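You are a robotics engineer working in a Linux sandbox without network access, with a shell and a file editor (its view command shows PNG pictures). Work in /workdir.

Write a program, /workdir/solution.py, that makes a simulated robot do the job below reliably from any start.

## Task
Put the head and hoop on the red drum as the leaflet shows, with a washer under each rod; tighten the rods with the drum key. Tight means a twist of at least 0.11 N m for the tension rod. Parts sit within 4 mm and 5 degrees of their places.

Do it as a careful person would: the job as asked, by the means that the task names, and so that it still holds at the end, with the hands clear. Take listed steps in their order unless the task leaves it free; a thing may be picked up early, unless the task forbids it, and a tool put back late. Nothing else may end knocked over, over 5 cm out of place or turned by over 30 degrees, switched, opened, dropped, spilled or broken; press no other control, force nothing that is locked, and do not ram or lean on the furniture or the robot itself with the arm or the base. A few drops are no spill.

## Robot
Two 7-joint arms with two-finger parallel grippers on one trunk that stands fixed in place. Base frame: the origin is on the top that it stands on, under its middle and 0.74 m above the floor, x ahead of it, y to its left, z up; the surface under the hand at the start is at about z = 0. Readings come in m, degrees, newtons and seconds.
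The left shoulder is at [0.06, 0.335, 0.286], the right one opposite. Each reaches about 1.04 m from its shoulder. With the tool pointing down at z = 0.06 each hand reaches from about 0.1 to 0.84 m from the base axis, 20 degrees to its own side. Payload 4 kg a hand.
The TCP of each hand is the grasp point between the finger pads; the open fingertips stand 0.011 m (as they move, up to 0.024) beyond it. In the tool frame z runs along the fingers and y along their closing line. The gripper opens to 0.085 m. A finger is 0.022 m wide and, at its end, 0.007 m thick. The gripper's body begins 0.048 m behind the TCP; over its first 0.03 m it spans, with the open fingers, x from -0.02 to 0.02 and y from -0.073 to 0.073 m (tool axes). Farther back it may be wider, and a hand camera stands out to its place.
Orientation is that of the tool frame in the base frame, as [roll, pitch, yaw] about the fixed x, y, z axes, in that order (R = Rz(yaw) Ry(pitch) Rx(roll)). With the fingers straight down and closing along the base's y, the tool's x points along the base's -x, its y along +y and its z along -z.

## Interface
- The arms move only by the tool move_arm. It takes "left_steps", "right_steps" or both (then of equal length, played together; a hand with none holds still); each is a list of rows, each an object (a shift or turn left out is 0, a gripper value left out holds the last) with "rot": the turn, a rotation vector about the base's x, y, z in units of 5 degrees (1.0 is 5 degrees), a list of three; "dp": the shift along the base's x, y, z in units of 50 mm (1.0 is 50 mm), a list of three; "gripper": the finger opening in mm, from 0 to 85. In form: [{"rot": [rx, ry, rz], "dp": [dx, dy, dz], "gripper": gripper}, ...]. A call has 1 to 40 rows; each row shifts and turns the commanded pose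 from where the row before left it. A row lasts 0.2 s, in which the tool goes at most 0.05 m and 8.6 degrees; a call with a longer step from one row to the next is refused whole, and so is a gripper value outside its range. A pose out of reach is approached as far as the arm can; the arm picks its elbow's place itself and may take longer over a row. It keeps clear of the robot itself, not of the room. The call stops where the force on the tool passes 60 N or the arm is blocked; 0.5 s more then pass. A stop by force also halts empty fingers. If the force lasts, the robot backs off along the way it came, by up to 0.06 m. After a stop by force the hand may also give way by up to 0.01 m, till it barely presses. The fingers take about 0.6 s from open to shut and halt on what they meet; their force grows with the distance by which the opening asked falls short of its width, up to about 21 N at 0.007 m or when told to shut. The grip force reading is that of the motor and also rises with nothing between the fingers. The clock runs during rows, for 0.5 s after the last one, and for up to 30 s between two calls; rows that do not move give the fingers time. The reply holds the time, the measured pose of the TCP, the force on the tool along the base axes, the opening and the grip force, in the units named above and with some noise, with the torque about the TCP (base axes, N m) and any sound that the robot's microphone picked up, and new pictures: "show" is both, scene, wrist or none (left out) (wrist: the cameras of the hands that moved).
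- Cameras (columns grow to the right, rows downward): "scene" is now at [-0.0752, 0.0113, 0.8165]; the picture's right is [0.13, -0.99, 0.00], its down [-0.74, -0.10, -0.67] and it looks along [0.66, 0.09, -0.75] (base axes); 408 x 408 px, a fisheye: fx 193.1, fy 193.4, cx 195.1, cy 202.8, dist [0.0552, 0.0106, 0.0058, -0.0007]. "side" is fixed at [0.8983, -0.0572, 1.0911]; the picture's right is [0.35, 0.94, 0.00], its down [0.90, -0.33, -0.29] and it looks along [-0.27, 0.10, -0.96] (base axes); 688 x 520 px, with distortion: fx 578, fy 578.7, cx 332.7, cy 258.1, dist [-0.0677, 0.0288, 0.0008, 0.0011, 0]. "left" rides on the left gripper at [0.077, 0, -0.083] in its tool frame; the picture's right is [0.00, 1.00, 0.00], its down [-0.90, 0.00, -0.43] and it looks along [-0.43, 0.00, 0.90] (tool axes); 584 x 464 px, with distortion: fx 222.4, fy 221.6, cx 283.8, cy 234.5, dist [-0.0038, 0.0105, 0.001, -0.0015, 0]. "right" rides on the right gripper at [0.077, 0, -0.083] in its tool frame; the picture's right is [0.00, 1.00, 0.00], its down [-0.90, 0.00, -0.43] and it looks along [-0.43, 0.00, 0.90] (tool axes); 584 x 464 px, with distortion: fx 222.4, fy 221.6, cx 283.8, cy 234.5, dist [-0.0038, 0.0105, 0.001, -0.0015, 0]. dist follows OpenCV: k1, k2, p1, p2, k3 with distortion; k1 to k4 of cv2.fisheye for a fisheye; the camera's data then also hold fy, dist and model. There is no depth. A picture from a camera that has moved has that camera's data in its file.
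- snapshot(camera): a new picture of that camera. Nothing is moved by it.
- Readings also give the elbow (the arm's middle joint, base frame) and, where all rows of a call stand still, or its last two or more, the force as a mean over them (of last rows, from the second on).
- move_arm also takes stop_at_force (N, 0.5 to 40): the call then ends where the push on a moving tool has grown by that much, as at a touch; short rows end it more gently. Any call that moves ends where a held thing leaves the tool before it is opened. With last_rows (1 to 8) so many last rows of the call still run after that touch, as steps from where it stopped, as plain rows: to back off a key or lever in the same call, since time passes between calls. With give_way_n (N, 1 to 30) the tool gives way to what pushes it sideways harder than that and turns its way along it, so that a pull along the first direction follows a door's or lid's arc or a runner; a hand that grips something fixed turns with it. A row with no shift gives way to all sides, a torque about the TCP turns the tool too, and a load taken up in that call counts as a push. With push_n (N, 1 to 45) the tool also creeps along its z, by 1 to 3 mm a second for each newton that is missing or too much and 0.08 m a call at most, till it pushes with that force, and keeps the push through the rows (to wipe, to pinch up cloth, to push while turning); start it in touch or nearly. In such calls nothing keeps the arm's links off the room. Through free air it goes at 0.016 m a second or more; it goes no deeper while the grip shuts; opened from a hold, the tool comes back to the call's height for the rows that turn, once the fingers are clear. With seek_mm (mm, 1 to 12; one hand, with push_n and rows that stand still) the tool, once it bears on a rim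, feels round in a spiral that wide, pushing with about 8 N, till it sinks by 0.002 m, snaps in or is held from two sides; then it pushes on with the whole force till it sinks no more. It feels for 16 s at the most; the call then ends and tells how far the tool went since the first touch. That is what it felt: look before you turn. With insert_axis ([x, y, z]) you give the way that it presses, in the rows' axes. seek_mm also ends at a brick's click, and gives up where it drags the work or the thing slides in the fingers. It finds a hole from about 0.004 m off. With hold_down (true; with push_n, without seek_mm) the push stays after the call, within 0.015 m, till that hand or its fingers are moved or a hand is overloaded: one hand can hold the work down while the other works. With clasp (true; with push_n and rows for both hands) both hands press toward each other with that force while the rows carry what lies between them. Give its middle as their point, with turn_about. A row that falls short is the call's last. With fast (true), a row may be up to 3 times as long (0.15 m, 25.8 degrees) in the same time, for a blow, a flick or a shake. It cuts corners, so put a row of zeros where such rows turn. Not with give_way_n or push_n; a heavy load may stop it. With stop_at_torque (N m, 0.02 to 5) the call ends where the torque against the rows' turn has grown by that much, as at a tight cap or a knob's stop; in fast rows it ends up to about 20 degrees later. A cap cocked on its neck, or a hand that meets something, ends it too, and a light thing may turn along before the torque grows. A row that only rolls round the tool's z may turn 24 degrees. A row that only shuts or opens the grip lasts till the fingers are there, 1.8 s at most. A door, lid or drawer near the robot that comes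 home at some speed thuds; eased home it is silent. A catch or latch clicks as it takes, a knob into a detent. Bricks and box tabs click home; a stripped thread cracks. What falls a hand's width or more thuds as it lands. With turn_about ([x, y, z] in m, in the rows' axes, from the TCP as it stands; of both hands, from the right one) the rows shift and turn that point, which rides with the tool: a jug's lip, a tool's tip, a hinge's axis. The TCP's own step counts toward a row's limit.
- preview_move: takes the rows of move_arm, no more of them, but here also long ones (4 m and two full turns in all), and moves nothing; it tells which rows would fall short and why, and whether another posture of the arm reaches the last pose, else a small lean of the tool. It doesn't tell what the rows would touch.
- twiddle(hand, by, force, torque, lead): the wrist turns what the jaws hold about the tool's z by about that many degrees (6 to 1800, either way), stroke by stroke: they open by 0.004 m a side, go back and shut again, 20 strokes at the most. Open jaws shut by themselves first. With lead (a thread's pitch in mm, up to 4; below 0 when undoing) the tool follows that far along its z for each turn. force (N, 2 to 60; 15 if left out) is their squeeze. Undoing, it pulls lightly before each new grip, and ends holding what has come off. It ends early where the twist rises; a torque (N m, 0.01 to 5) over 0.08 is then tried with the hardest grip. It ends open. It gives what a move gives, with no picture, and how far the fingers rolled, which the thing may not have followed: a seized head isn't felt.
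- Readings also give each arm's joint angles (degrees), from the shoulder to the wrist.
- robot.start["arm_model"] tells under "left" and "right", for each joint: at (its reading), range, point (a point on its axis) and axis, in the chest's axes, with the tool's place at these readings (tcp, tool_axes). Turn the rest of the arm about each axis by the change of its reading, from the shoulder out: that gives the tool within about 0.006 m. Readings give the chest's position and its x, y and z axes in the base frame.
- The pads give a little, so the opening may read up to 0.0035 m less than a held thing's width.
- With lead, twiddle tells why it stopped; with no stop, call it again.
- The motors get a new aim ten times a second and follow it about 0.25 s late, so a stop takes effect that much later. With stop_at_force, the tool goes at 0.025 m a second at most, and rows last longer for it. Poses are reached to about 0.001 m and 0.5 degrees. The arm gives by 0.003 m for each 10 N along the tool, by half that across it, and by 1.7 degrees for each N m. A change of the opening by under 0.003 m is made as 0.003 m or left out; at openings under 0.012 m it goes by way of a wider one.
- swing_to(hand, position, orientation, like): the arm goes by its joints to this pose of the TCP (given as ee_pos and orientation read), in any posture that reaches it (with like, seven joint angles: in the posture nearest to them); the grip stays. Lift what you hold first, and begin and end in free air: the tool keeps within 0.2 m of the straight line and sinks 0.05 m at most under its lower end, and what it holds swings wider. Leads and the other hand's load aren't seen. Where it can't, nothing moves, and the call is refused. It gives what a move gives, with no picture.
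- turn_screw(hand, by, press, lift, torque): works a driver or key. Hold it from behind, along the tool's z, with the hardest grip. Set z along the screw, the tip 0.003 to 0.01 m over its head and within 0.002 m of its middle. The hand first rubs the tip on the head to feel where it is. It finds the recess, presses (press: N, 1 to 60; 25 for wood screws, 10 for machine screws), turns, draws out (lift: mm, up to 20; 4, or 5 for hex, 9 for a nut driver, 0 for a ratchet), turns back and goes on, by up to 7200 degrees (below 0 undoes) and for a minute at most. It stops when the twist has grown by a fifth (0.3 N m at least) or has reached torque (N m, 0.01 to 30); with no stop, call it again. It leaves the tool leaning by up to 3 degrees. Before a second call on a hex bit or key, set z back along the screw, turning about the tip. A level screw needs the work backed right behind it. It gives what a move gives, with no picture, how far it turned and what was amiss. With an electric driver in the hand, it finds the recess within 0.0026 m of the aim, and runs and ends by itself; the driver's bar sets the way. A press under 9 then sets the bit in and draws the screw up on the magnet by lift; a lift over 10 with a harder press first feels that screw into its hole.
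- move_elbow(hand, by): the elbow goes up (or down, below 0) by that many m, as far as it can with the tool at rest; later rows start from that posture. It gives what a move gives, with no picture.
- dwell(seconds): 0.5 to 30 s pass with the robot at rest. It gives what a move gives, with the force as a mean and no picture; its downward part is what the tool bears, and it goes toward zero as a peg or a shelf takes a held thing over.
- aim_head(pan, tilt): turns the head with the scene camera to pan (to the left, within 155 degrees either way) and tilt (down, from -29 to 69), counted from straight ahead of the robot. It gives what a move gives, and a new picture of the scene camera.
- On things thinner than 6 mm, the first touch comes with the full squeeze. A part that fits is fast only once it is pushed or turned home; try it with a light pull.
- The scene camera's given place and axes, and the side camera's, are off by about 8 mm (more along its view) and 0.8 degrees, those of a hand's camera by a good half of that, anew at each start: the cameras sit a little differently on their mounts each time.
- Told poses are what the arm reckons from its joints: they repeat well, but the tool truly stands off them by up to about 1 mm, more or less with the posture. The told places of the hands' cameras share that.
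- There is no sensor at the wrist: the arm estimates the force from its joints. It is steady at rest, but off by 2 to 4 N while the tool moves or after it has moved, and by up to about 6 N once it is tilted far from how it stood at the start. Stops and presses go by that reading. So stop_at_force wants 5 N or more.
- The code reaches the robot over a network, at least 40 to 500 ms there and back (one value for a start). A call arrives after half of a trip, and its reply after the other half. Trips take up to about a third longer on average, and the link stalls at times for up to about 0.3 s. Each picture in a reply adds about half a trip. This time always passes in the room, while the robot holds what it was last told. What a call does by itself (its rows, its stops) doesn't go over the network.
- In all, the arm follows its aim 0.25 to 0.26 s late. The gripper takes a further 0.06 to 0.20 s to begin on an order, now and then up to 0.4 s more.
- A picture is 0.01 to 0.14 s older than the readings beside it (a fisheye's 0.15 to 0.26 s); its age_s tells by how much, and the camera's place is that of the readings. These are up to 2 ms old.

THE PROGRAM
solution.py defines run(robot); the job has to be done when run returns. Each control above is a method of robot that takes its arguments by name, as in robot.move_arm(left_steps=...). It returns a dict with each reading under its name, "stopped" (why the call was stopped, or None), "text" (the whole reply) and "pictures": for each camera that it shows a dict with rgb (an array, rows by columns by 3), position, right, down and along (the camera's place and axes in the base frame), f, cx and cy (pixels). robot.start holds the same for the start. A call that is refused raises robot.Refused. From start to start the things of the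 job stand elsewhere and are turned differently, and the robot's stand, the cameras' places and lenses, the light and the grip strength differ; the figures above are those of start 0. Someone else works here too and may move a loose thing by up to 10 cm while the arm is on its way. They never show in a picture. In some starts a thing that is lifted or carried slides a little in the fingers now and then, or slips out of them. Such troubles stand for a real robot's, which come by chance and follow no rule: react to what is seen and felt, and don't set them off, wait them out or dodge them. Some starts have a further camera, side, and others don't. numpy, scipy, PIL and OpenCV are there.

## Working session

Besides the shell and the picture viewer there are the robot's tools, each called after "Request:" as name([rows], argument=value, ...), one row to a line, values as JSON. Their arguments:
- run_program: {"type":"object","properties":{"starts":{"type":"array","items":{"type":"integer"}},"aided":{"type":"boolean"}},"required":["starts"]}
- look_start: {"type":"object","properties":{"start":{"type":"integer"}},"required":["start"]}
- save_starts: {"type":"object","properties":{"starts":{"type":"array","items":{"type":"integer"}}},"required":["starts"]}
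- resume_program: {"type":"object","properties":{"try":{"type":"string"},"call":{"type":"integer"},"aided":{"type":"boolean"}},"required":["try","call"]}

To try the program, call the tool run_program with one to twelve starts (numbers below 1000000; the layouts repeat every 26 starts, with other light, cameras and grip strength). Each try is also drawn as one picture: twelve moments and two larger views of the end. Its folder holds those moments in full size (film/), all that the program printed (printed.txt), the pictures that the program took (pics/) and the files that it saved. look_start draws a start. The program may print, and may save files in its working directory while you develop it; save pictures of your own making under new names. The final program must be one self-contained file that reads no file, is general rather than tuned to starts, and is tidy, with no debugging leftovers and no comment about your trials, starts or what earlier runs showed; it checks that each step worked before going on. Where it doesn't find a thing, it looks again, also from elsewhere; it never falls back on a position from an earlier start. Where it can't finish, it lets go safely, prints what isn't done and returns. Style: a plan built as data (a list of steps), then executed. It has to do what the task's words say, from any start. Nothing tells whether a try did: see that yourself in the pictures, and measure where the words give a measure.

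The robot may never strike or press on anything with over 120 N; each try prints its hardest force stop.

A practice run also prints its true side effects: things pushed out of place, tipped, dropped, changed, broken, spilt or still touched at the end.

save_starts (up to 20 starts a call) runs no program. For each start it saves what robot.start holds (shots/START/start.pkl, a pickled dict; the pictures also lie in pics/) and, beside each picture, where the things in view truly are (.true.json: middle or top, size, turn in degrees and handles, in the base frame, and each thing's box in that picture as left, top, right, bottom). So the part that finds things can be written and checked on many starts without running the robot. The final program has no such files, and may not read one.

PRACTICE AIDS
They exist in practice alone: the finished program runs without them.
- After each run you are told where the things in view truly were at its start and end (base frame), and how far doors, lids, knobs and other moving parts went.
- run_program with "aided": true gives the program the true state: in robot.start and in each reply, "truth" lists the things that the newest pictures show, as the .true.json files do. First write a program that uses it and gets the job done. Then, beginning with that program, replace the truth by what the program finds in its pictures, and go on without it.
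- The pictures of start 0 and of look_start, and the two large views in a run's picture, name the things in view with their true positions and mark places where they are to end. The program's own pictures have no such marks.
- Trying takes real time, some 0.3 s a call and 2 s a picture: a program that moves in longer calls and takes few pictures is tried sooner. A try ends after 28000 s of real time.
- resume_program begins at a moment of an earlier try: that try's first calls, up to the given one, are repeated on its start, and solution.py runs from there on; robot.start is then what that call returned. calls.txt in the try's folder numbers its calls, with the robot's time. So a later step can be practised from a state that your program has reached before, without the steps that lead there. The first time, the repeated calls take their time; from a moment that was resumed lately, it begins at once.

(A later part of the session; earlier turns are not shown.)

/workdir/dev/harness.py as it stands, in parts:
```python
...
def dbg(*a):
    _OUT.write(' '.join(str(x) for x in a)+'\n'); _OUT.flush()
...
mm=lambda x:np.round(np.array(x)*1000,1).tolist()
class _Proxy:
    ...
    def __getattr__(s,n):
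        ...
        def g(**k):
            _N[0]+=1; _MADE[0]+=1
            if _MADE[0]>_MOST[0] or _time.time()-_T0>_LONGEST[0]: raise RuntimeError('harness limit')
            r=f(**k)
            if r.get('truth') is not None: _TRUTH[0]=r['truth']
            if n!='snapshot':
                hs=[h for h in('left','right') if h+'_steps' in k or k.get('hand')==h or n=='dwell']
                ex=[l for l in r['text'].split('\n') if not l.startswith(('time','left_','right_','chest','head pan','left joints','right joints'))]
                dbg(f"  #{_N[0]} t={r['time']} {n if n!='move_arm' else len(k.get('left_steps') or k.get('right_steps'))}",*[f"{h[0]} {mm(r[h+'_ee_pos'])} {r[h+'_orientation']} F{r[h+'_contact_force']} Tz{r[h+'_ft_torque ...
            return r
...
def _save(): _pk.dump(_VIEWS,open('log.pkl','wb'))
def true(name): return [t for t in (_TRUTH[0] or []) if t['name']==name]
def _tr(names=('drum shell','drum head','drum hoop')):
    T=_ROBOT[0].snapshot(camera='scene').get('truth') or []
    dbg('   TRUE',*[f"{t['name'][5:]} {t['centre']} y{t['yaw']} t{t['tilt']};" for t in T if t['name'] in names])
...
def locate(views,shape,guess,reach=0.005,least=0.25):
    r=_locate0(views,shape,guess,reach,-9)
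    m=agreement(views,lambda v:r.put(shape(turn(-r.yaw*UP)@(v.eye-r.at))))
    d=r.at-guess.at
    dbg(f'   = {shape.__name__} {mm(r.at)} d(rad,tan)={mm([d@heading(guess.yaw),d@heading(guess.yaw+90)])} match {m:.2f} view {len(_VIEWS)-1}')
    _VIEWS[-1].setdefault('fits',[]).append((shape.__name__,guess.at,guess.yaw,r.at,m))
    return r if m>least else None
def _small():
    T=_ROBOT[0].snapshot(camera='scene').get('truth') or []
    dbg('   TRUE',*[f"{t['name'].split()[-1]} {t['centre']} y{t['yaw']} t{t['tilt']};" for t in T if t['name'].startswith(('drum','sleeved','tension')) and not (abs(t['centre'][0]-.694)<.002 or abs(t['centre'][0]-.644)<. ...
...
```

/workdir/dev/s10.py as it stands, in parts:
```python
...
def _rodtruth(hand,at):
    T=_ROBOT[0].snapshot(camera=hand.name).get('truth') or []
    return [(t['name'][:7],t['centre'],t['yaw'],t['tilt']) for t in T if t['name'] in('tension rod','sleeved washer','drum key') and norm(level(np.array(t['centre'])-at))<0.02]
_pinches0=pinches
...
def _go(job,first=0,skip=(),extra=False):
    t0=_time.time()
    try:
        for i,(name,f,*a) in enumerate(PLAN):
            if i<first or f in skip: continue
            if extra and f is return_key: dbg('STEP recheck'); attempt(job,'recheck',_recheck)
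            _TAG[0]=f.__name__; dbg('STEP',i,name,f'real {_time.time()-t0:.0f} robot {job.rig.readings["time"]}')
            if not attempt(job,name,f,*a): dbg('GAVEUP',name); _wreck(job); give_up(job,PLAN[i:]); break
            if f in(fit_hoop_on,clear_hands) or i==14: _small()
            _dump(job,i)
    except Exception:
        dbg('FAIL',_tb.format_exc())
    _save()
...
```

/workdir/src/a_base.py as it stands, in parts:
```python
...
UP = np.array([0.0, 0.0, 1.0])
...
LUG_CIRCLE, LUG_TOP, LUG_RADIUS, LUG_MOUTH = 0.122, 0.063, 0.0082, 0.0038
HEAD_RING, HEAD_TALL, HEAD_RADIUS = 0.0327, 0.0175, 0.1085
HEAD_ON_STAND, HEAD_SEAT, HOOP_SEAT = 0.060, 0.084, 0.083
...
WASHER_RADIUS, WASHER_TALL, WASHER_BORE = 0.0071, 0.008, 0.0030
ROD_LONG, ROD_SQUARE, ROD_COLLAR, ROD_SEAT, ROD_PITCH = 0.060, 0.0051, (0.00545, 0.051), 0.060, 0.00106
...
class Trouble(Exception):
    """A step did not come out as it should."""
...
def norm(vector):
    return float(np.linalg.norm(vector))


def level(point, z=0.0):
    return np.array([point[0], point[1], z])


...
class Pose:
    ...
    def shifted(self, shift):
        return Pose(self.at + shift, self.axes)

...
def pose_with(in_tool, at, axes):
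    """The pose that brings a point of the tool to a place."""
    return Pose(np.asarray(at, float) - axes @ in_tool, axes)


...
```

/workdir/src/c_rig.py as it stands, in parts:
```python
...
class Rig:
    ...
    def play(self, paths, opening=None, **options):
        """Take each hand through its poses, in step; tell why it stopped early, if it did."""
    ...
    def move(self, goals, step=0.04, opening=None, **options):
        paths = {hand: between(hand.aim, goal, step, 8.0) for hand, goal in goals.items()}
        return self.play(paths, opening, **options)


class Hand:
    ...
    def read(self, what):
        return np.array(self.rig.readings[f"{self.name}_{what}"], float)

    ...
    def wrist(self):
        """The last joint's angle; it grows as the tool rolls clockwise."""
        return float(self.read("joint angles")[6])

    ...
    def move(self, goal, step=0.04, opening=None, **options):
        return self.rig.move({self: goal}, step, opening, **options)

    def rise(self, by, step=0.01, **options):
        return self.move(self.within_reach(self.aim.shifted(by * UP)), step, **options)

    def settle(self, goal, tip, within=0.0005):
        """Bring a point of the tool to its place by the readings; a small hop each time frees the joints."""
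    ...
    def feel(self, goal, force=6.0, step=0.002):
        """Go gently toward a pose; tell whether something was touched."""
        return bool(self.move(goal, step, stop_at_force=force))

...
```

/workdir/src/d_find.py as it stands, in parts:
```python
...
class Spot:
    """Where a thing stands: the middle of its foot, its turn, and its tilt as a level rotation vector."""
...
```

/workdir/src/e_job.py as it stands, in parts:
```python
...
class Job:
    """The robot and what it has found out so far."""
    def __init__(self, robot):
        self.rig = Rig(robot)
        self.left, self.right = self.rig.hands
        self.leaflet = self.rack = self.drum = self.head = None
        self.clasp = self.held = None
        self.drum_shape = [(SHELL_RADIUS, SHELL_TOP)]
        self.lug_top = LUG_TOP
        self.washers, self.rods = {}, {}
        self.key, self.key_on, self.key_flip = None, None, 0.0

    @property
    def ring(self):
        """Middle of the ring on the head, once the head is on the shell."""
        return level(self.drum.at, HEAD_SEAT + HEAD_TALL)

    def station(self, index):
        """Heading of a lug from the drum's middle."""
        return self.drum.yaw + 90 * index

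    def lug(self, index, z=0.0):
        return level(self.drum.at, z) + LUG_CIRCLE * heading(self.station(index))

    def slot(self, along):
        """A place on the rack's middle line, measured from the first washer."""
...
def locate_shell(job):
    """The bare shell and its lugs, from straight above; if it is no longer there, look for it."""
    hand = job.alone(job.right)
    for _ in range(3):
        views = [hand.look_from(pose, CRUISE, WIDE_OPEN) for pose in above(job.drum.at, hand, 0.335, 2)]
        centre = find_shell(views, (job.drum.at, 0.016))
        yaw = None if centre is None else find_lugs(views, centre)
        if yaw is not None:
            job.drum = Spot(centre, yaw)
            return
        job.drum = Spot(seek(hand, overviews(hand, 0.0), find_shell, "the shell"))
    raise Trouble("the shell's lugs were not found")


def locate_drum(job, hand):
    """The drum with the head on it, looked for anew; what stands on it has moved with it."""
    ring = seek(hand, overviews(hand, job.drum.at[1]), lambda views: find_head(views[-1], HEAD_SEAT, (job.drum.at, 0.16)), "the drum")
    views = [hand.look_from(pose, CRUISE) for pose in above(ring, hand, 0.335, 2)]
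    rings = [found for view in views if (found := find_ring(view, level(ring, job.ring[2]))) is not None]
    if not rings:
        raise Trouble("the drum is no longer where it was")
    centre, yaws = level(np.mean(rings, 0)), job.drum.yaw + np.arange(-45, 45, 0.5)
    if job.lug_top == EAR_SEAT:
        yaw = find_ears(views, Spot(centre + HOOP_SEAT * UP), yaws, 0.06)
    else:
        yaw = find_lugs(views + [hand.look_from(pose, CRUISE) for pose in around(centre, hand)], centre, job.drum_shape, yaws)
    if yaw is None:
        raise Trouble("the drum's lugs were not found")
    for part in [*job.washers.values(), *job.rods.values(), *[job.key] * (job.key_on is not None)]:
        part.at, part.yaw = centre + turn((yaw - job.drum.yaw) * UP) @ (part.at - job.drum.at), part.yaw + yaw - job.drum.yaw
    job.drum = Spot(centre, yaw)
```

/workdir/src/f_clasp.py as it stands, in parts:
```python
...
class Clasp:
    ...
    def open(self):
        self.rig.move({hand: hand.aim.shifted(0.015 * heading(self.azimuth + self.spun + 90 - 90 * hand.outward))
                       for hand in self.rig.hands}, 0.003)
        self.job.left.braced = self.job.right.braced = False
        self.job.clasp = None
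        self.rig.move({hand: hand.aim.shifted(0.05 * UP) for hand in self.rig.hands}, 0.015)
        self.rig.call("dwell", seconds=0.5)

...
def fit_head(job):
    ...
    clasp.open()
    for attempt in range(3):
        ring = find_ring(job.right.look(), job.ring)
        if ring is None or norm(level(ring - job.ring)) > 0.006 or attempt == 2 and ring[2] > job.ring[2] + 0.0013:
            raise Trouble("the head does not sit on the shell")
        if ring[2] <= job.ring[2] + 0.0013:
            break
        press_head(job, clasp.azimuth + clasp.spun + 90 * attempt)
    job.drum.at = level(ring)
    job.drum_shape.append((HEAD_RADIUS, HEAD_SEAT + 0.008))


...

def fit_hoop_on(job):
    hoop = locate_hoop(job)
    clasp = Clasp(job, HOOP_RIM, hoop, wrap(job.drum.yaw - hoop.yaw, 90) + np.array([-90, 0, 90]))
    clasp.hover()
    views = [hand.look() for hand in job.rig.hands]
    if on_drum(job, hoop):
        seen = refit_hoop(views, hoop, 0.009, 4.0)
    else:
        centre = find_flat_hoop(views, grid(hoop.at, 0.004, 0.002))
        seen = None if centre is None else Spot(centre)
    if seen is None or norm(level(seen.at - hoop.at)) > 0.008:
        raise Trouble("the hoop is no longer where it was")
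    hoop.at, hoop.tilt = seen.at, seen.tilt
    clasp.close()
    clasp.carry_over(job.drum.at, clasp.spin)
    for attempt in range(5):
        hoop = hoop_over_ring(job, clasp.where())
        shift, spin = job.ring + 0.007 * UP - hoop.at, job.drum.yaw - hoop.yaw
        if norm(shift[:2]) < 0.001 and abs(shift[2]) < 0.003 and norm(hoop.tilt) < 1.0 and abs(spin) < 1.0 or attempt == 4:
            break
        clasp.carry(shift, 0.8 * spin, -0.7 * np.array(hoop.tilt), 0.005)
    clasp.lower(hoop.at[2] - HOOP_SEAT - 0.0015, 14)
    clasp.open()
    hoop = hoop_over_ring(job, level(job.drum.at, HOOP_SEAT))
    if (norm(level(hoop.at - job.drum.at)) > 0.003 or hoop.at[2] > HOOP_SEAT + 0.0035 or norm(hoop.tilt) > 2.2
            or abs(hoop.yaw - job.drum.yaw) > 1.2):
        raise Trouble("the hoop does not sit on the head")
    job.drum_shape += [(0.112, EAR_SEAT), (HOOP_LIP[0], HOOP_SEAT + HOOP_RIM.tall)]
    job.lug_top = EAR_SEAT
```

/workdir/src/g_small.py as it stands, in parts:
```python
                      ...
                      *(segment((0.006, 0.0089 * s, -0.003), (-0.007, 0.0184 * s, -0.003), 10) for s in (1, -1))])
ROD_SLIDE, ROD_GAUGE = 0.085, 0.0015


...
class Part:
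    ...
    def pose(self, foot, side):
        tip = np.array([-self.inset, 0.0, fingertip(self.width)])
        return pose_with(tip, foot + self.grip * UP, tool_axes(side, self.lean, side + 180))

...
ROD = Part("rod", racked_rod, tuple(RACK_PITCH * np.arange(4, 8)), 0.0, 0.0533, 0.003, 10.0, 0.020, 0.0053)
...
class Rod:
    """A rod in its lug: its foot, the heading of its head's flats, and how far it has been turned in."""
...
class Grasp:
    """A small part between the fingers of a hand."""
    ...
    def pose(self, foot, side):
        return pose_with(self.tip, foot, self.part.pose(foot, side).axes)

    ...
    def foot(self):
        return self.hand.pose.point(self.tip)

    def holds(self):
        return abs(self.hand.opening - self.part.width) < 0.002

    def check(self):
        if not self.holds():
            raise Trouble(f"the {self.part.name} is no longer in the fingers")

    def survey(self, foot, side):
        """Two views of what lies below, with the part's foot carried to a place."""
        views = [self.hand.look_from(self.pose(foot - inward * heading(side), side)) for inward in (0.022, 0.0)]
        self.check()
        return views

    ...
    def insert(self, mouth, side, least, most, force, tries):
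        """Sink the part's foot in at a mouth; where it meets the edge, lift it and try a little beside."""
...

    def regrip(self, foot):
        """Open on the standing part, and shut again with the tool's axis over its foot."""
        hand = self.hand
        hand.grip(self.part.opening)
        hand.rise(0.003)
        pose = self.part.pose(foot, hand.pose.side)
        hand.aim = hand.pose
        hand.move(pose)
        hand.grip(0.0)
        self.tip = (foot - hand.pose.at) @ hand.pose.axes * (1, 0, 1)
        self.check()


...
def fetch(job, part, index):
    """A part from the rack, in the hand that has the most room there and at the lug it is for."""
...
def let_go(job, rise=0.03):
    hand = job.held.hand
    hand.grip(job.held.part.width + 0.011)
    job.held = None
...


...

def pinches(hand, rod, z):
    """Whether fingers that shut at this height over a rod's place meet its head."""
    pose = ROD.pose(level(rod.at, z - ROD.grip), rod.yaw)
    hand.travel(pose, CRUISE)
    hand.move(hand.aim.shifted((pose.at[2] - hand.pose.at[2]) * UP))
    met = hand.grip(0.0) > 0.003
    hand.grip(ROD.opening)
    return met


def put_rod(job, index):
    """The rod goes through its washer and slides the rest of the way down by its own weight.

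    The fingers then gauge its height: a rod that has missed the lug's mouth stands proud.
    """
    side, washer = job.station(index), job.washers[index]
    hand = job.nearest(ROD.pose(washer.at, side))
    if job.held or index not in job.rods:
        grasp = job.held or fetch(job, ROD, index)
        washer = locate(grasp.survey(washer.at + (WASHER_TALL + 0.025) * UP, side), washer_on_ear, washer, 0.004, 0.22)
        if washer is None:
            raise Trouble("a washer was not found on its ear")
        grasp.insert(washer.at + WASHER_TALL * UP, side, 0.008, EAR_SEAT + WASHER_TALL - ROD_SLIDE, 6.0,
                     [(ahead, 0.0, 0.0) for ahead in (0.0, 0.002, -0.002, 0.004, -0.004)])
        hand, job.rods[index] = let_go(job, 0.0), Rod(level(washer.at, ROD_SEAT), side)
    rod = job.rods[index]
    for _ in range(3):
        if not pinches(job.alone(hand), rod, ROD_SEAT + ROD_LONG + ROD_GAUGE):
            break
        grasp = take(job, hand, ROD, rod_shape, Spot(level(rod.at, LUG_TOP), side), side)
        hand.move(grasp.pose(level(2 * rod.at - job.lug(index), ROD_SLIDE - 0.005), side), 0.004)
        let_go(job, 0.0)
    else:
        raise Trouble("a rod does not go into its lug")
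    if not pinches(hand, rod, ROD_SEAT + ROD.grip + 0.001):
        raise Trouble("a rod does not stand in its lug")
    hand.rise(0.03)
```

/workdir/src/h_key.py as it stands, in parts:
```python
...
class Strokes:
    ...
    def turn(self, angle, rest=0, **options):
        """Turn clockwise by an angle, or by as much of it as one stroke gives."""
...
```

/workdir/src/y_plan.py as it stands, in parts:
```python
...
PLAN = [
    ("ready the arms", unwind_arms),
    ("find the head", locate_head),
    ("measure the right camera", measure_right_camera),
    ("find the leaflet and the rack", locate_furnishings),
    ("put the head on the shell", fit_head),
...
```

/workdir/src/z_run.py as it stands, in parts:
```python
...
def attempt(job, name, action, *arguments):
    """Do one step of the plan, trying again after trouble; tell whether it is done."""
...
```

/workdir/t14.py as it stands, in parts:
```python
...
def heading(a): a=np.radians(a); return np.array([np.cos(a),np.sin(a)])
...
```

```bash
cd /workdir && python3 - <<'E'
import re
def sub(path,old,new):
    s=open(path).read(); assert s.count(old)==1,(path,old,s.count(old)); open(path,'w').write(s.replace(old,new))
sub('src/c_rig.py','''        """The last joint's angle; it grows as the tool rolls clockwise."""
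        return float(self.read("joint angles")[6])''','''        """The last joint's angle, counted so that it grows as the tool rolls clockwise."""
        return self.outward * float(self.read("joint angles")[6])''')
# ring apart from the shell's middle
sub('src/e_job.py','''        self.leaflet = self.rack = self.drum = self.head = None
''','''        self.leaflet = self.rack = self.drum = self.head = None
        self.ring = None  # the middle of the ring on the head, once the head is on the shell
''')
sub('src/e_job.py','''    @property
    def ring(self):
        """Middle of the ring on the head, once the head is on the shell."""
        return level(self.drum.at, HEAD_SEAT + HEAD_TALL)

''','')
sub('src/e_job.py','''            job.drum = Spot(centre, yaw)
            return
''','''            job.drum, job.ring = Spot(centre, yaw), level(centre, HEAD_SEAT + HEAD_TALL)
            return
''')
sub('src/e_job.py','''    centre, yaws = level(np.mean(rings, 0)), job.drum.yaw + np.arange(-45, 45, 0.5)
    if job.lug_top''','''    centre, yaws = level(np.mean(rings, 0)), job.drum.yaw + np.arange(-45, 45, 0.5)
    if norm(centre - level(job.ring)) < 0.003:
        return
    if job.lug_top''')
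sub('src/e_job.py','''part.yaw + yaw - job.drum.yaw
    job.drum = Spot(centre, yaw)''','''part.yaw + yaw - job.drum.yaw
    job.drum, job.ring = Spot(centre, yaw), level(centre, job.ring[2])''')
sub('src/f_clasp.py','''    job.drum.at = level(ring)
''','''    job.ring = level(ring, job.ring[2])
''')
sub('src/f_clasp.py','''shift, spin = job.ring + 0.007 * UP - hoop.at,''','''shift, spin = level(job.drum.at, job.ring[2] + 0.007) - hoop.at,''')
s=open('src/g_small.py').read()
a=s.index('def pinches(hand, rod, z):')
s=s[:a]+'''def thread_rod(grasp, washer, mouth):
    """Swing a rod that hangs through its washer toward a lug's mouth, and push it in; tell whether it stands firm."""
    hand, pivot = grasp.hand, washer.at + WASHER_TALL / 2 * UP
    along = (mouth - pivot) / norm(mouth - pivot)
    axes = turn(np.degrees(np.cross(-UP, along))) @ ROD.pose(pivot, washer.yaw).axes
    hand.settle(pose_with(grasp.tip, mouth - 0.008 * along, axes), grasp.tip - 0.03 * along @ axes)
    hand.feel(hand.aim.shifted((grasp.foot[2] - ROD_SEAT + 0.002) * along), 9.0)
    grasp.check()
    return grasp.resistance() > ROD_FIRM


def put_rod(job, index):
    side, grasp = job.station(index), job.held or fetch(job, ROD, index)
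    washer = job.washers[index]
    washer = locate(grasp.survey(washer.at + (WASHER_TALL + 0.025) * UP, side), washer_on_ear, washer, 0.004, 0.22)
    if washer is None:
        raise Trouble("a washer was not found on its ear")
    grasp.insert(washer.at + WASHER_TALL * UP, side, 0.008, 0.016, 6.0, WASHER_TRIES)
    mouth = level(0.7 * job.lug(index) + 0.3 * washer.at, LUG_TOP)
    for ahead, aside in LUG_TRIES:
        if thread_rod(grasp, washer, mouth + turn(side * UP) @ (ahead, aside, 0.0)):
            job.rods[index] = Rod(level(mouth, ROD_SEAT), side)
            let_go(job)
            return
        grasp.hand.rise(0.010, 0.004)
    raise Trouble("a rod does not go into its lug")
'''
s=s.replace('ROD_SLIDE, ROD_GAUGE = 0.085, 0.0015\n','''WASHER_TRIES = [(ahead, 0.0, 0.0) for ahead in (0.0, 0.002, -0.002, 0.004, -0.004)]
LUG_TRIES = [(0.0, 0.0), (0.003, 0.0), (-0.003, 0.0), (0.0, 0.003), (0.0, -0.003)]
ROD_FIRM = 6.0
''')
s=s.replace('''    def regrip(self, foot):''','''    def resistance(self, sway=0.002):
        """How hard the part pushes back when the hand sways a little to either side."""
        hand, rest, forces = self.hand, self.hand.aim, []
        across = rest.axes[:, 1]
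        for shift in (sway, -sway):
            hand.rig.play({hand: [rest.shifted(shift * across)] * 3})
            forces.append(hand.read("contact_force") @ across)
        hand.move(rest)
        return float(forces[1] - forces[0])

    def regrip(self, foot):''')
open('src/g_small.py','w').write(s)
E
cat > dev/s12.py <<'E'
def _rodtruth(hand,at):
    T=_ROBOT[0].snapshot(camera=hand.name).get('truth') or []
    return [(t['name'][:3],t['centre'],t['tilt']) for t in T if t['name'] in('tension rod','sleeved washer') and norm(level(np.array(t['centre'])-at))<0.02]+[('sh',t['centre'][:2]) for t in T if t['name']=='drum shell']
_res0=Grasp.resistance
_LAST={}
def _res(self,sway=0.002):
    hand,rest,F,P=self.hand,self.hand.aim,[],[]
    across=rest.axes[:,1]; z=self.foot[2]; fz=hand.read('contact_force')[2]
    for shift in (sway,-sway):
        hand.rig.play({hand:[rest.shifted(shift*across)]*3}); F.append(hand.read('contact_force')@across); P.append(hand.pose.at@across)
    hand.move(rest); _LAST['r']=f'z{z*1e3:.1f} fz{fz:.1f} dF{F[1]-F[0]:.1f} dP{(P[0]-P[1])*1e3:.1f}'
    return float(F[1]-F[0])
Grasp.resistance=_res
def put_rod(job,index):
    side, grasp = job.station(index), job.held or fetch(job, ROD, index)
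    hand=grasp.hand; washer = job.washers[index]
    washer = locate(grasp.survey(washer.at + (WASHER_TALL + 0.025) * UP, side), washer_on_ear, washer, 0.004, 0.22)
    if washer is None: raise Trouble("a washer was not found on its ear")
    grasp.resistance(); dbg('FREE',index,hand.name,_LAST['r'])
    grasp.insert(washer.at + WASHER_TALL * UP, side, 0.008, 0.016, 6.0, WASHER_TRIES)
    mouth = level(0.7 * job.lug(index) + 0.3 * washer.at, LUG_TOP)
    d=washer.at-job.lug(index); dbg('OFFSET',index,mm([d@heading(side),d@heading(side+90)]))
    u=np.array([(1,0),(0,1),(-1,0),(0,-1)])
    tries=[(0,0)]+[tuple(u[index]*r) for r in (2,3.5)]+[tuple(u[(index+1)%4]*r) for r in (2.7,4.5)]+[(0,0)]
    for n,(a,b) in enumerate(tries):
        thread_rod(grasp,washer,mouth+turn(side*UP)@(a/1e3,b/1e3,0.0))
        dbg('TRY',index,hand.name,f'({a:.1f},{b:.1f})',_LAST['r'],_rodtruth(hand,mouth))
        if n==len(tries)-1: break
        f0=hand.read('contact_force')[2]; st=hand.rise(0.010,0.004,stop_at_force=8)
        dbg('LIFT',bool(st),f"{hand.read('contact_force')[2]-f0:.1f} w{hand.opening*1e3:.1f}",_rodtruth(hand,mouth) if n<2 else '')
        if st or not grasp.holds(): break
    job.rods[index] = Rod(level(mouth, ROD_SEAT), side); let_go(job); dbg('LEFT',_rodtruth(hand,mouth))
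_fh0=fit_hoop_on; _ONCE=[True]
def _hoop_twice(job):
    if _ONCE[0] and int(job.drum.yaw)%2==0:
        _ONCE[0]=False; shape=list(job.drum_shape); _fh0(job); job.drum_shape=shape; job.lug_top=LUG_TOP; _small(); raise Trouble('forced')
    _fh0(job)
def run(robot):
    _MOST[0]=700; _LONGEST[0]=2400
    robot=_ROBOT[0]=_Proxy(robot); job=Job(robot)
    try:
        for i,(name,f,*a) in enumerate(PLAN[:15]):
            f={'put_rod':put_rod,'fit_hoop_on':_hoop_twice}.get(f.__name__,f)
            _TAG[0]=f.__name__; dbg('STEP',i,name,f'robot {job.rig.readings["time"]}')
            if not attempt(job,name,f,*a): dbg('GAVEUP',name); break
            if i in(6,14): _small()
    except Exception: dbg('FAIL',_tb.format_exc())
    _save()
E
./mk.sh dev/harness.py dev/s12.py && python3 -c "import solution"
```

```text
(no output)
```

Request:
run_program(starts=[8,10,11,13,14,17,19,20], aided=true)

```text
start 8: the program ran to its end; ended at 685 s after 427 calls; force stops 0; side effects: none; picture: runs/039_start8/film.png
truly, at the start (base frame, m): drum shell middle [0.509, 0.024, 0.05], turned -14.0 degrees; drum head middle [0.56, -0.295, 0.069], turned 90.0 degrees; drum hoop middle [0.569, 0.328, 0.015], turned -83.0 degrees; sleeved washer middle [0.694, -0.17, 0.033], turned 90.0 degrees; sleeved washer middle [0.694, -0.132, 0.033], turned 90.0 degrees; sleeved washer middle [0.694, -0.094, 0.033], turned 91.0 degrees; sleeved washer middle [0.694, -0.056, 0.033], turned 90.0 degrees; tension rod middle [0.694, -0.018, 0.03], turned 90.0 degrees; tension rod middle [0.694, 0.02, 0.03], turned 90.0 degrees; tension rod middle [0.694, 0.058, 0.03], turned 90.0 degrees; tension rod middle [0.694, 0.096, 0.03], turned 90.0 degrees; leaflet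 middle [0.241, -0.016, 0.133], turned 97.0 degrees; drum key middle [0.694, 0.145, 0.05], turned -180.0 degrees
truly, at the end (base frame, m): drum shell middle [0.509, 0.029, 0.05], turned -14.0 degrees; drum head middle [0.509, 0.029, 0.093], turned 92.0 degrees; drum hoop middle [0.509, 0.028, 0.098], turned -104.0 degrees; sleeved washer middle [0.613, 0.092, 0.097], turned 78.0 degrees; sleeved washer middle [0.514, 0.398, 0.006], turned 63.0 degrees; sleeved washer middle [0.405, -0.035, 0.097], turned -149.0 degrees; sleeved washer middle [0.573, -0.076, 0.097], turned -59.0 degrees; tension rod middle [0.613, 0.093, 0.09], turned 122.0 degrees; tension rod middle [0.44, 0.134, 0.076], turned 107.0 degrees; tension rod middle [0.405, -0.034, 0.09], turned -59.0 degrees; tension rod middle [0.573, -0.076, 0.09], turned 31.0 degrees; drum key middle [0.694, 0.145, 0.05], turned -180.0 degrees; microphone barrel middle [0.34, -0.63, 0.052], turned -90.0 degrees; leaflet middle [0.241, -0.016, 0.133], turned 97.0 degrees; microphone body middle [0.37, -0.73, 0.024], turned -90.0 degrees

start 10: the program ran to its end; ended at 719 s after 467 calls; force stops 0; side effects: none; picture: runs/039_start10/film.png
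truly, at the start (base frame, m): drum shell middle [0.506, -0.01, 0.05], turned -132.0 degrees; drum head middle [0.56, -0.295, 0.069], turned 90.0 degrees; drum hoop middle [0.554, 0.332, 0.015], turned -139.0 degrees; sleeved washer middle [0.695, -0.17, 0.033], turned 92.0 degrees; sleeved washer middle [0.694, -0.132, 0.033], turned 90.0 degrees; sleeved washer middle [0.694, -0.094, 0.033], turned 90.0 degrees; sleeved washer middle [0.694, -0.056, 0.033], turned 90.0 degrees; tension rod middle [0.694, -0.018, 0.03], turned 90.0 degrees; tension rod middle [0.694, 0.02, 0.03], turned 90.0 degrees; tension rod middle [0.694, 0.058, 0.03], turned 90.0 degrees; tension rod middle [0.694, 0.096, 0.03], turned 90.0 degrees; leaflet middle [0.215, 0.039, 0.133], turned 82.0 degrees; drum key middle [0.694, 0.145, 0.05], turned -180.0 degrees; yellow patch plug middle [0.276, 0.508, 0.008], turned -90.0 degrees; yellow patch lead middle [0.415, 0.532, 0.004]; yellow patch plug middle [0.276, 0.556, 0.008], turned -90.0 degrees
truly, at the end (base frame, m): drum shell middle [0.505, -0.01, 0.05], turned -132.0 degrees; drum head middle [0.505, -0.011, 0.093], turned 90.0 degrees; drum hoop middle [0.505, -0.011, 0.098], turned -132.0 degrees; sleeved washer middle [0.628, -0.005, 0.097], turned 93.0 degrees; sleeved washer middle [0.5, 0.112, 0.097], turned -177.0 degrees; sleeved washer middle [0.384, -0.016, 0.097], turned -177.0 degrees; sleeved washer middle [0.511, -0.132, 0.097], turned -86.0 degrees; tension rod middle [0.627, -0.005, 0.09], turned 93.0 degrees; tension rod middle [0.499, 0.111, 0.092], turned -177.0 degrees; tension rod middle [0.384, -0.017, 0.092], turned -86.0 degrees; tension rod middle [0.511, -0.132, 0.09], turned 3.0 degrees; microphone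 barrel middle [0.34, -0.63, 0.052], turned -90.0 degrees; leaflet middle [0.215, 0.039, 0.133], turned 82.0 degrees; drum key middle [0.694, 0.145, 0.05], turned -180.0 degrees; microphone body middle [0.37, -0.73, 0.024], turned -90.0 degrees

start 11: the program ran to its end; ended at 369 s after 207 calls; force stops 0; side effects: none; picture: runs/039_start11/film.png
truly, at the start (base frame, m): drum shell middle [0.506, -0.027, 0.05], turned -25.0 degrees; drum head middle [0.56, -0.295, 0.069], turned 90.0 degrees; drum hoop middle [0.5, 0.294, 0.015], turned 18.0 degrees; sleeved washer middle [0.694, -0.17, 0.033], turned 90.0 degrees; sleeved washer middle [0.694, -0.132, 0.033], turned 90.0 degrees; sleeved washer middle [0.694, -0.094, 0.033], turned 90.0 degrees; sleeved washer middle [0.694, -0.056, 0.033], turned 90.0 degrees; tension rod middle [0.694, -0.018, 0.03], turned 90.0 degrees; tension rod middle [0.694, 0.02, 0.03], turned 90.0 degrees; tension rod middle [0.694, 0.058, 0.03], turned 90.0 degrees; tension rod middle [0.694, 0.096, 0.03], turned 90.0 degrees; leaflet middle [0.205, -0.015, 0.133], turned 98.0 degrees; drum key middle [0.694, 0.145, 0.05], turned -180.0 degrees; yellow patch plug middle [0.276, 0.508, 0.008], turned -90.0 degrees; yellow patch lead middle [0.415, 0.532, 0.004]
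truly, at the end (base frame, m): drum shell middle [0.506, -0.027, 0.05], turned -25.0 degrees; drum head middle [0.505, -0.028, 0.093], turned 90.0 degrees; drum hoop middle [0.505, -0.029, 0.098], turned -24.0 degrees; sleeved washer middle [0.694, -0.17, 0.033], turned 90.0 degrees; sleeved washer middle [0.694, -0.132, 0.033], turned 90.0 degrees; sleeved washer middle [0.694, -0.094, 0.033], turned 90.0 degrees; sleeved washer middle [0.694, -0.056, 0.033], turned 90.0 degrees; tension rod middle [0.694, -0.018, 0.03], turned 90.0 degrees; tension rod middle [0.694, 0.02, 0.03], turned 90.0 degrees; tension rod middle [0.694, 0.058, 0.03], turned 90.0 degrees; tension rod middle [0.694, 0.096, 0.03], turned 90.0 degrees; drum key middle [0.694, 0.145, 0.05], turned -180.0 degrees; leaflet middle [0.205, -0.015, 0.133], turned 98.0 degrees
put the hoop on the head: the hoop is no longer where it was
put the hoop on the head: the hoop does not sit on the head
put the hoop on the head: the hoop does not sit on the head
put the hoop on the head: the hoop does not sit on the head

start 13: the program ran to its end; ended at 679 s after 473 calls; force stops 0; side effects: none; picture: runs/039_start13/film.png
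truly, at the start (base frame, m): drum shell middle [0.502, -0.019, 0.05], turned 83.0 degrees; drum head middle [0.56, -0.295, 0.069], turned 90.0 degrees; drum hoop middle [0.521, 0.366, 0.015], turned -173.0 degrees; sleeved washer middle [0.694, -0.17, 0.033], turned 90.0 degrees; sleeved washer middle [0.694, -0.132, 0.033], turned 90.0 degrees; sleeved washer middle [0.694, -0.094, 0.033], turned 90.0 degrees; sleeved washer middle [0.694, -0.056, 0.033], turned 90.0 degrees; tension rod middle [0.694, -0.018, 0.03], turned 90.0 degrees; tension rod middle [0.694, 0.02, 0.03], turned 90.0 degrees; tension rod middle [0.694, 0.058, 0.03], turned 90.0 degrees; tension rod middle [0.694, 0.096, 0.03], turned 90.0 degrees; leaflet middle [0.227, -0.021, 0.133], turned 81.0 degrees; drum key middle [0.694, 0.145, 0.05], turned -180.0 degrees; yellow patch lead middle [0.415, 0.532, 0.004]; yellow patch plug middle [0.276, 0.508, 0.008], turned -90.0 degrees
truly, at the end (base frame, m): 
put the hoop on the head: forced
put rod 3 into its lug: a washer was not found on its ear

start 14: the program ran to its end; ended at 686 s after 430 calls; force stops 0; side effects: tom rod2 is still touched; picture: runs/039_start14/film.png
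truly, at the start (base frame, m): drum shell middle [0.502, 0.027, 0.05], turned 63.0 degrees; drum head middle [0.56, -0.295, 0.069], turned 90.0 degrees; drum hoop middle [0.559, 0.332, 0.015], turned 176.0 degrees; sleeved washer middle [0.694, -0.17, 0.033], turned 90.0 degrees; sleeved washer middle [0.694, -0.132, 0.033], turned 90.0 degrees; sleeved washer middle [0.694, -0.094, 0.033], turned 90.0 degrees; sleeved washer middle [0.694, -0.056, 0.033], turned 90.0 degrees; tension rod middle [0.694, -0.018, 0.03], turned 90.0 degrees; tension rod middle [0.694, 0.02, 0.03], turned 90.0 degrees; tension rod middle [0.694, 0.058, 0.03], turned 90.0 degrees; tension rod middle [0.694, 0.096, 0.03], turned 90.0 degrees; leaflet middle [0.227, -0.042, 0.133], turned 92.0 degrees; drum key middle [0.694, 0.145, 0.05], turned -180.0 degrees
truly, at the end (base frame, m): drum shell middle [0.503, 0.028, 0.05], turned 62.0 degrees; drum head middle [0.501, 0.037, 0.103], turned 91.0 degrees; drum hoop middle [0.501, 0.037, 0.108], turned -117.0 degrees; sleeved washer middle [0.617, 0.075, 0.105], turned 108.0 degrees; sleeved washer middle [0.476, 0.202, 0.006], turned 132.0 degrees; sleeved washer middle [0.394, -0.024, 0.006], turned 15.0 degrees; sleeved washer middle [0.519, 0.089, 0.113], turned 103.0 degrees; tension rod middle [0.617, 0.074, 0.092], turned 109.0 degrees; tension rod middle [0.462, 0.152, 0.074], turned -135.0 degrees; tension rod middle [0.493, 0.073, 0.18], turned 11.0 degrees; tension rod middle [0.694, 0.096, 0.03], turned 90.0 degrees; drum key middle [0.694, 0.145, 0.05], turned -180.0 degrees; leaflet middle [0.227, -0.042, 0.133], turned 92.0 degrees; microphone barrel middle [0.34, -0.63, 0.052], turned -90.0 degrees; microphone body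 middle [0.37, -0.73, 0.024], turned -90.0 degrees
put rod 2 into its lug: the rod did not go in
put rod 2 into its lug: the rod did not go in
put rod 3 into its lug: a washer was not found on its ear
put rod 3 into its lug: the drum's lugs were not found
put rod 3 into its lug: the drum's lugs were not found
put rod 3 into its lug: the drum's lugs were not found

start 17: the program ran to its end; ended at 779 s after 406 calls; force stops 0; side effects: none; picture: runs/039_start17/film.png
truly, at the start (base frame, m): drum shell middle [0.488, -0.042, 0.05], turned 174.0 degrees; drum head middle [0.56, -0.295, 0.069], turned 90.0 degrees; drum hoop middle [0.517, 0.357, 0.015], turned -5.0 degrees; sleeved washer middle [0.694, -0.17, 0.033], turned 90.0 degrees; sleeved washer middle [0.694, -0.132, 0.033], turned 90.0 degrees; sleeved washer middle [0.694, -0.094, 0.033], turned 90.0 degrees; sleeved washer middle [0.694, -0.056, 0.033], turned 90.0 degrees; tension rod middle [0.694, -0.018, 0.03], turned 90.0 degrees; tension rod middle [0.694, 0.02, 0.03], turned 90.0 degrees; tension rod middle [0.694, 0.058, 0.03], turned 90.0 degrees; tension rod middle [0.694, 0.096, 0.03], turned 90.0 degrees; leaflet middle [0.236, -0.01, 0.133], turned 83.0 degrees; drum key middle [0.694, 0.145, 0.05], turned -180.0 degrees
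truly, at the end (base frame, m): drum shell middle [0.487, -0.041, 0.05], turned 173.0 degrees; drum head middle [0.488, -0.041, 0.093], turned 74.0 degrees; drum hoop middle [0.488, -0.041, 0.098], turned -6.0 degrees; sleeved washer middle [0.583, 0.035, 0.097], turned 128.0 degrees; sleeved washer middle [0.412, 0.055, 0.097], turned -141.0 degrees; sleeved washer middle [0.392, -0.117, 0.097], turned -141.0 degrees; sleeved washer middle [0.564, -0.137, 0.097], turned -97.0 degrees; tension rod middle [0.583, 0.035, 0.09], turned 128.0 degrees; tension rod middle [0.412, 0.055, 0.09], turned -141.0 degrees; tension rod middle [0.392, -0.117, 0.09], turned -68.0 degrees; tension rod middle [0.564, -0.137, 0.092], turned 39.0 degrees; microphone barrel middle [0.34, -0.63, 0.052], turned -90.0 degrees; drum key middle [0.694, 0.145, 0.05], turned -180.0 degrees; leaflet middle [0.236, -0.01, 0.133], turned 83.0 degrees; microphone body middle [0.37, -0.73, 0.024], turned -90.0 degrees
put rod 3 into its lug: the rod is no longer in the fingers

start 19: the program ran to its end; ended at 606 s after 419 calls; force stops 0; side effects: none; picture: runs/039_start19/film.png
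truly, at the start (base frame, m): drum shell middle [0.522, 0.005, 0.05], turned -165.0 degrees; drum head middle [0.56, -0.295, 0.069], turned 90.0 degrees; drum hoop middle [0.551, 0.362, 0.015], turned 178.0 degrees; sleeved washer middle [0.694, -0.17, 0.033], turned 90.0 degrees; sleeved washer middle [0.694, -0.132, 0.033], turned 90.0 degrees; sleeved washer middle [0.694, -0.094, 0.033], turned 90.0 degrees; sleeved washer middle [0.694, -0.056, 0.033], turned 90.0 degrees; tension rod middle [0.694, -0.018, 0.03], turned 90.0 degrees; tension rod middle [0.694, 0.02, 0.03], turned 90.0 degrees; tension rod middle [0.694, 0.058, 0.03], turned 90.0 degrees; tension rod middle [0.694, 0.096, 0.03], turned 90.0 degrees; leaflet middle [0.211, 0.016, 0.133], turned 95.0 degrees; drum key middle [0.694, 0.145, 0.05], turned -180.0 degrees; yellow patch plug middle [0.276, 0.508, 0.008], turned -90.0 degrees; yellow patch lead middle [0.415, 0.532, 0.004]
truly, at the end (base frame, m): drum shell middle [0.519, 0.006, 0.05], turned -165.0 degrees; drum head middle [0.519, 0.005, 0.093], turned 92.0 degrees; drum hoop middle [0.52, 0.005, 0.098], turned -165.0 degrees; sleeved washer middle [0.58, 0.111, 0.097], turned 150.0 degrees; sleeved washer middle [0.414, 0.066, 0.098], turned -86.0 degrees; sleeved washer middle [0.459, -0.1, 0.097], turned -136.0 degrees; sleeved washer middle [0.625, -0.055, 0.097], turned -120.0 degrees; tension rod middle [0.58, 0.112, 0.088], turned 149.0 degrees; tension rod middle [0.414, 0.063, 0.085], turned -56.0 degrees; tension rod middle [0.458, -0.1, 0.09], turned -30.0 degrees; tension rod middle [0.625, -0.055, 0.092], turned 60.0 degrees; drum key middle [0.694, 0.145, 0.05], turned -180.0 degrees; microphone barrel middle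 [0.34, -0.63, 0.052], turned -90.0 degrees; microphone body middle [0.37, -0.73, 0.024], turned -90.0 degrees; leaflet middle [0.211, 0.016, 0.133], turned 95.0 degrees

start 20: the program ran to its end; ended at 762 s after 476 calls; force stops 0; side effects: none; picture: runs/039_start20/film.png
truly, at the start (base frame, m): drum shell middle [0.491, 0.075, 0.05], turned 171.0 degrees; drum head middle [0.56, -0.295, 0.069], turned 90.0 degrees; drum hoop middle [0.463, 0.367, 0.015], turned -93.0 degrees; sleeved washer middle [0.694, -0.17, 0.033], turned 90.0 degrees; sleeved washer middle [0.694, -0.132, 0.033], turned 90.0 degrees; sleeved washer middle [0.694, -0.094, 0.033], turned 90.0 degrees; sleeved washer middle [0.694, -0.056, 0.033], turned 90.0 degrees; tension rod middle [0.694, -0.018, 0.03], turned 90.0 degrees; tension rod middle [0.694, 0.02, 0.03], turned 90.0 degrees; tension rod middle [0.694, 0.058, 0.03], turned 90.0 degrees; tension rod middle [0.694, 0.096, 0.03], turned 90.0 degrees; leaflet middle [0.263, -0.073, 0.133], turned 90.0 degrees; drum key middle [0.694, 0.145, 0.05], turned -180.0 degrees
truly, at the end (base frame, m): drum shell middle [0.492, 0.076, 0.05], turned 171.0 degrees; drum head middle [0.491, 0.076, 0.093], turned 90.0 degrees; drum hoop middle [0.491, 0.076, 0.098], turned -9.0 degrees; sleeved washer middle [0.591, 0.147, 0.097], turned 171.0 degrees; sleeved washer middle [0.42, 0.174, 0.097], turned -144.0 degrees; sleeved washer middle [0.405, -0.015, 0.007], turned 100.0 degrees; sleeved washer middle [0.595, -0.06, 0.006], turned -98.0 degrees; tension rod middle [0.388, 0.0, 0.076], turned -52.0 degrees; tension rod middle [0.562, -0.021, 0.091], turned 36.0 degrees; drum key middle [0.694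, 0.145, 0.05], turned -180.0 degrees; leaflet middle [0.263, -0.073, 0.133], turned 90.0 degrees; microphone barrel middle [0.34, -0.63, 0.052], turned -90.0 degrees; microphone body middle [0.37, -0.73, 0.024], turned -90.0 degrees
put the hoop on the head: forced
```

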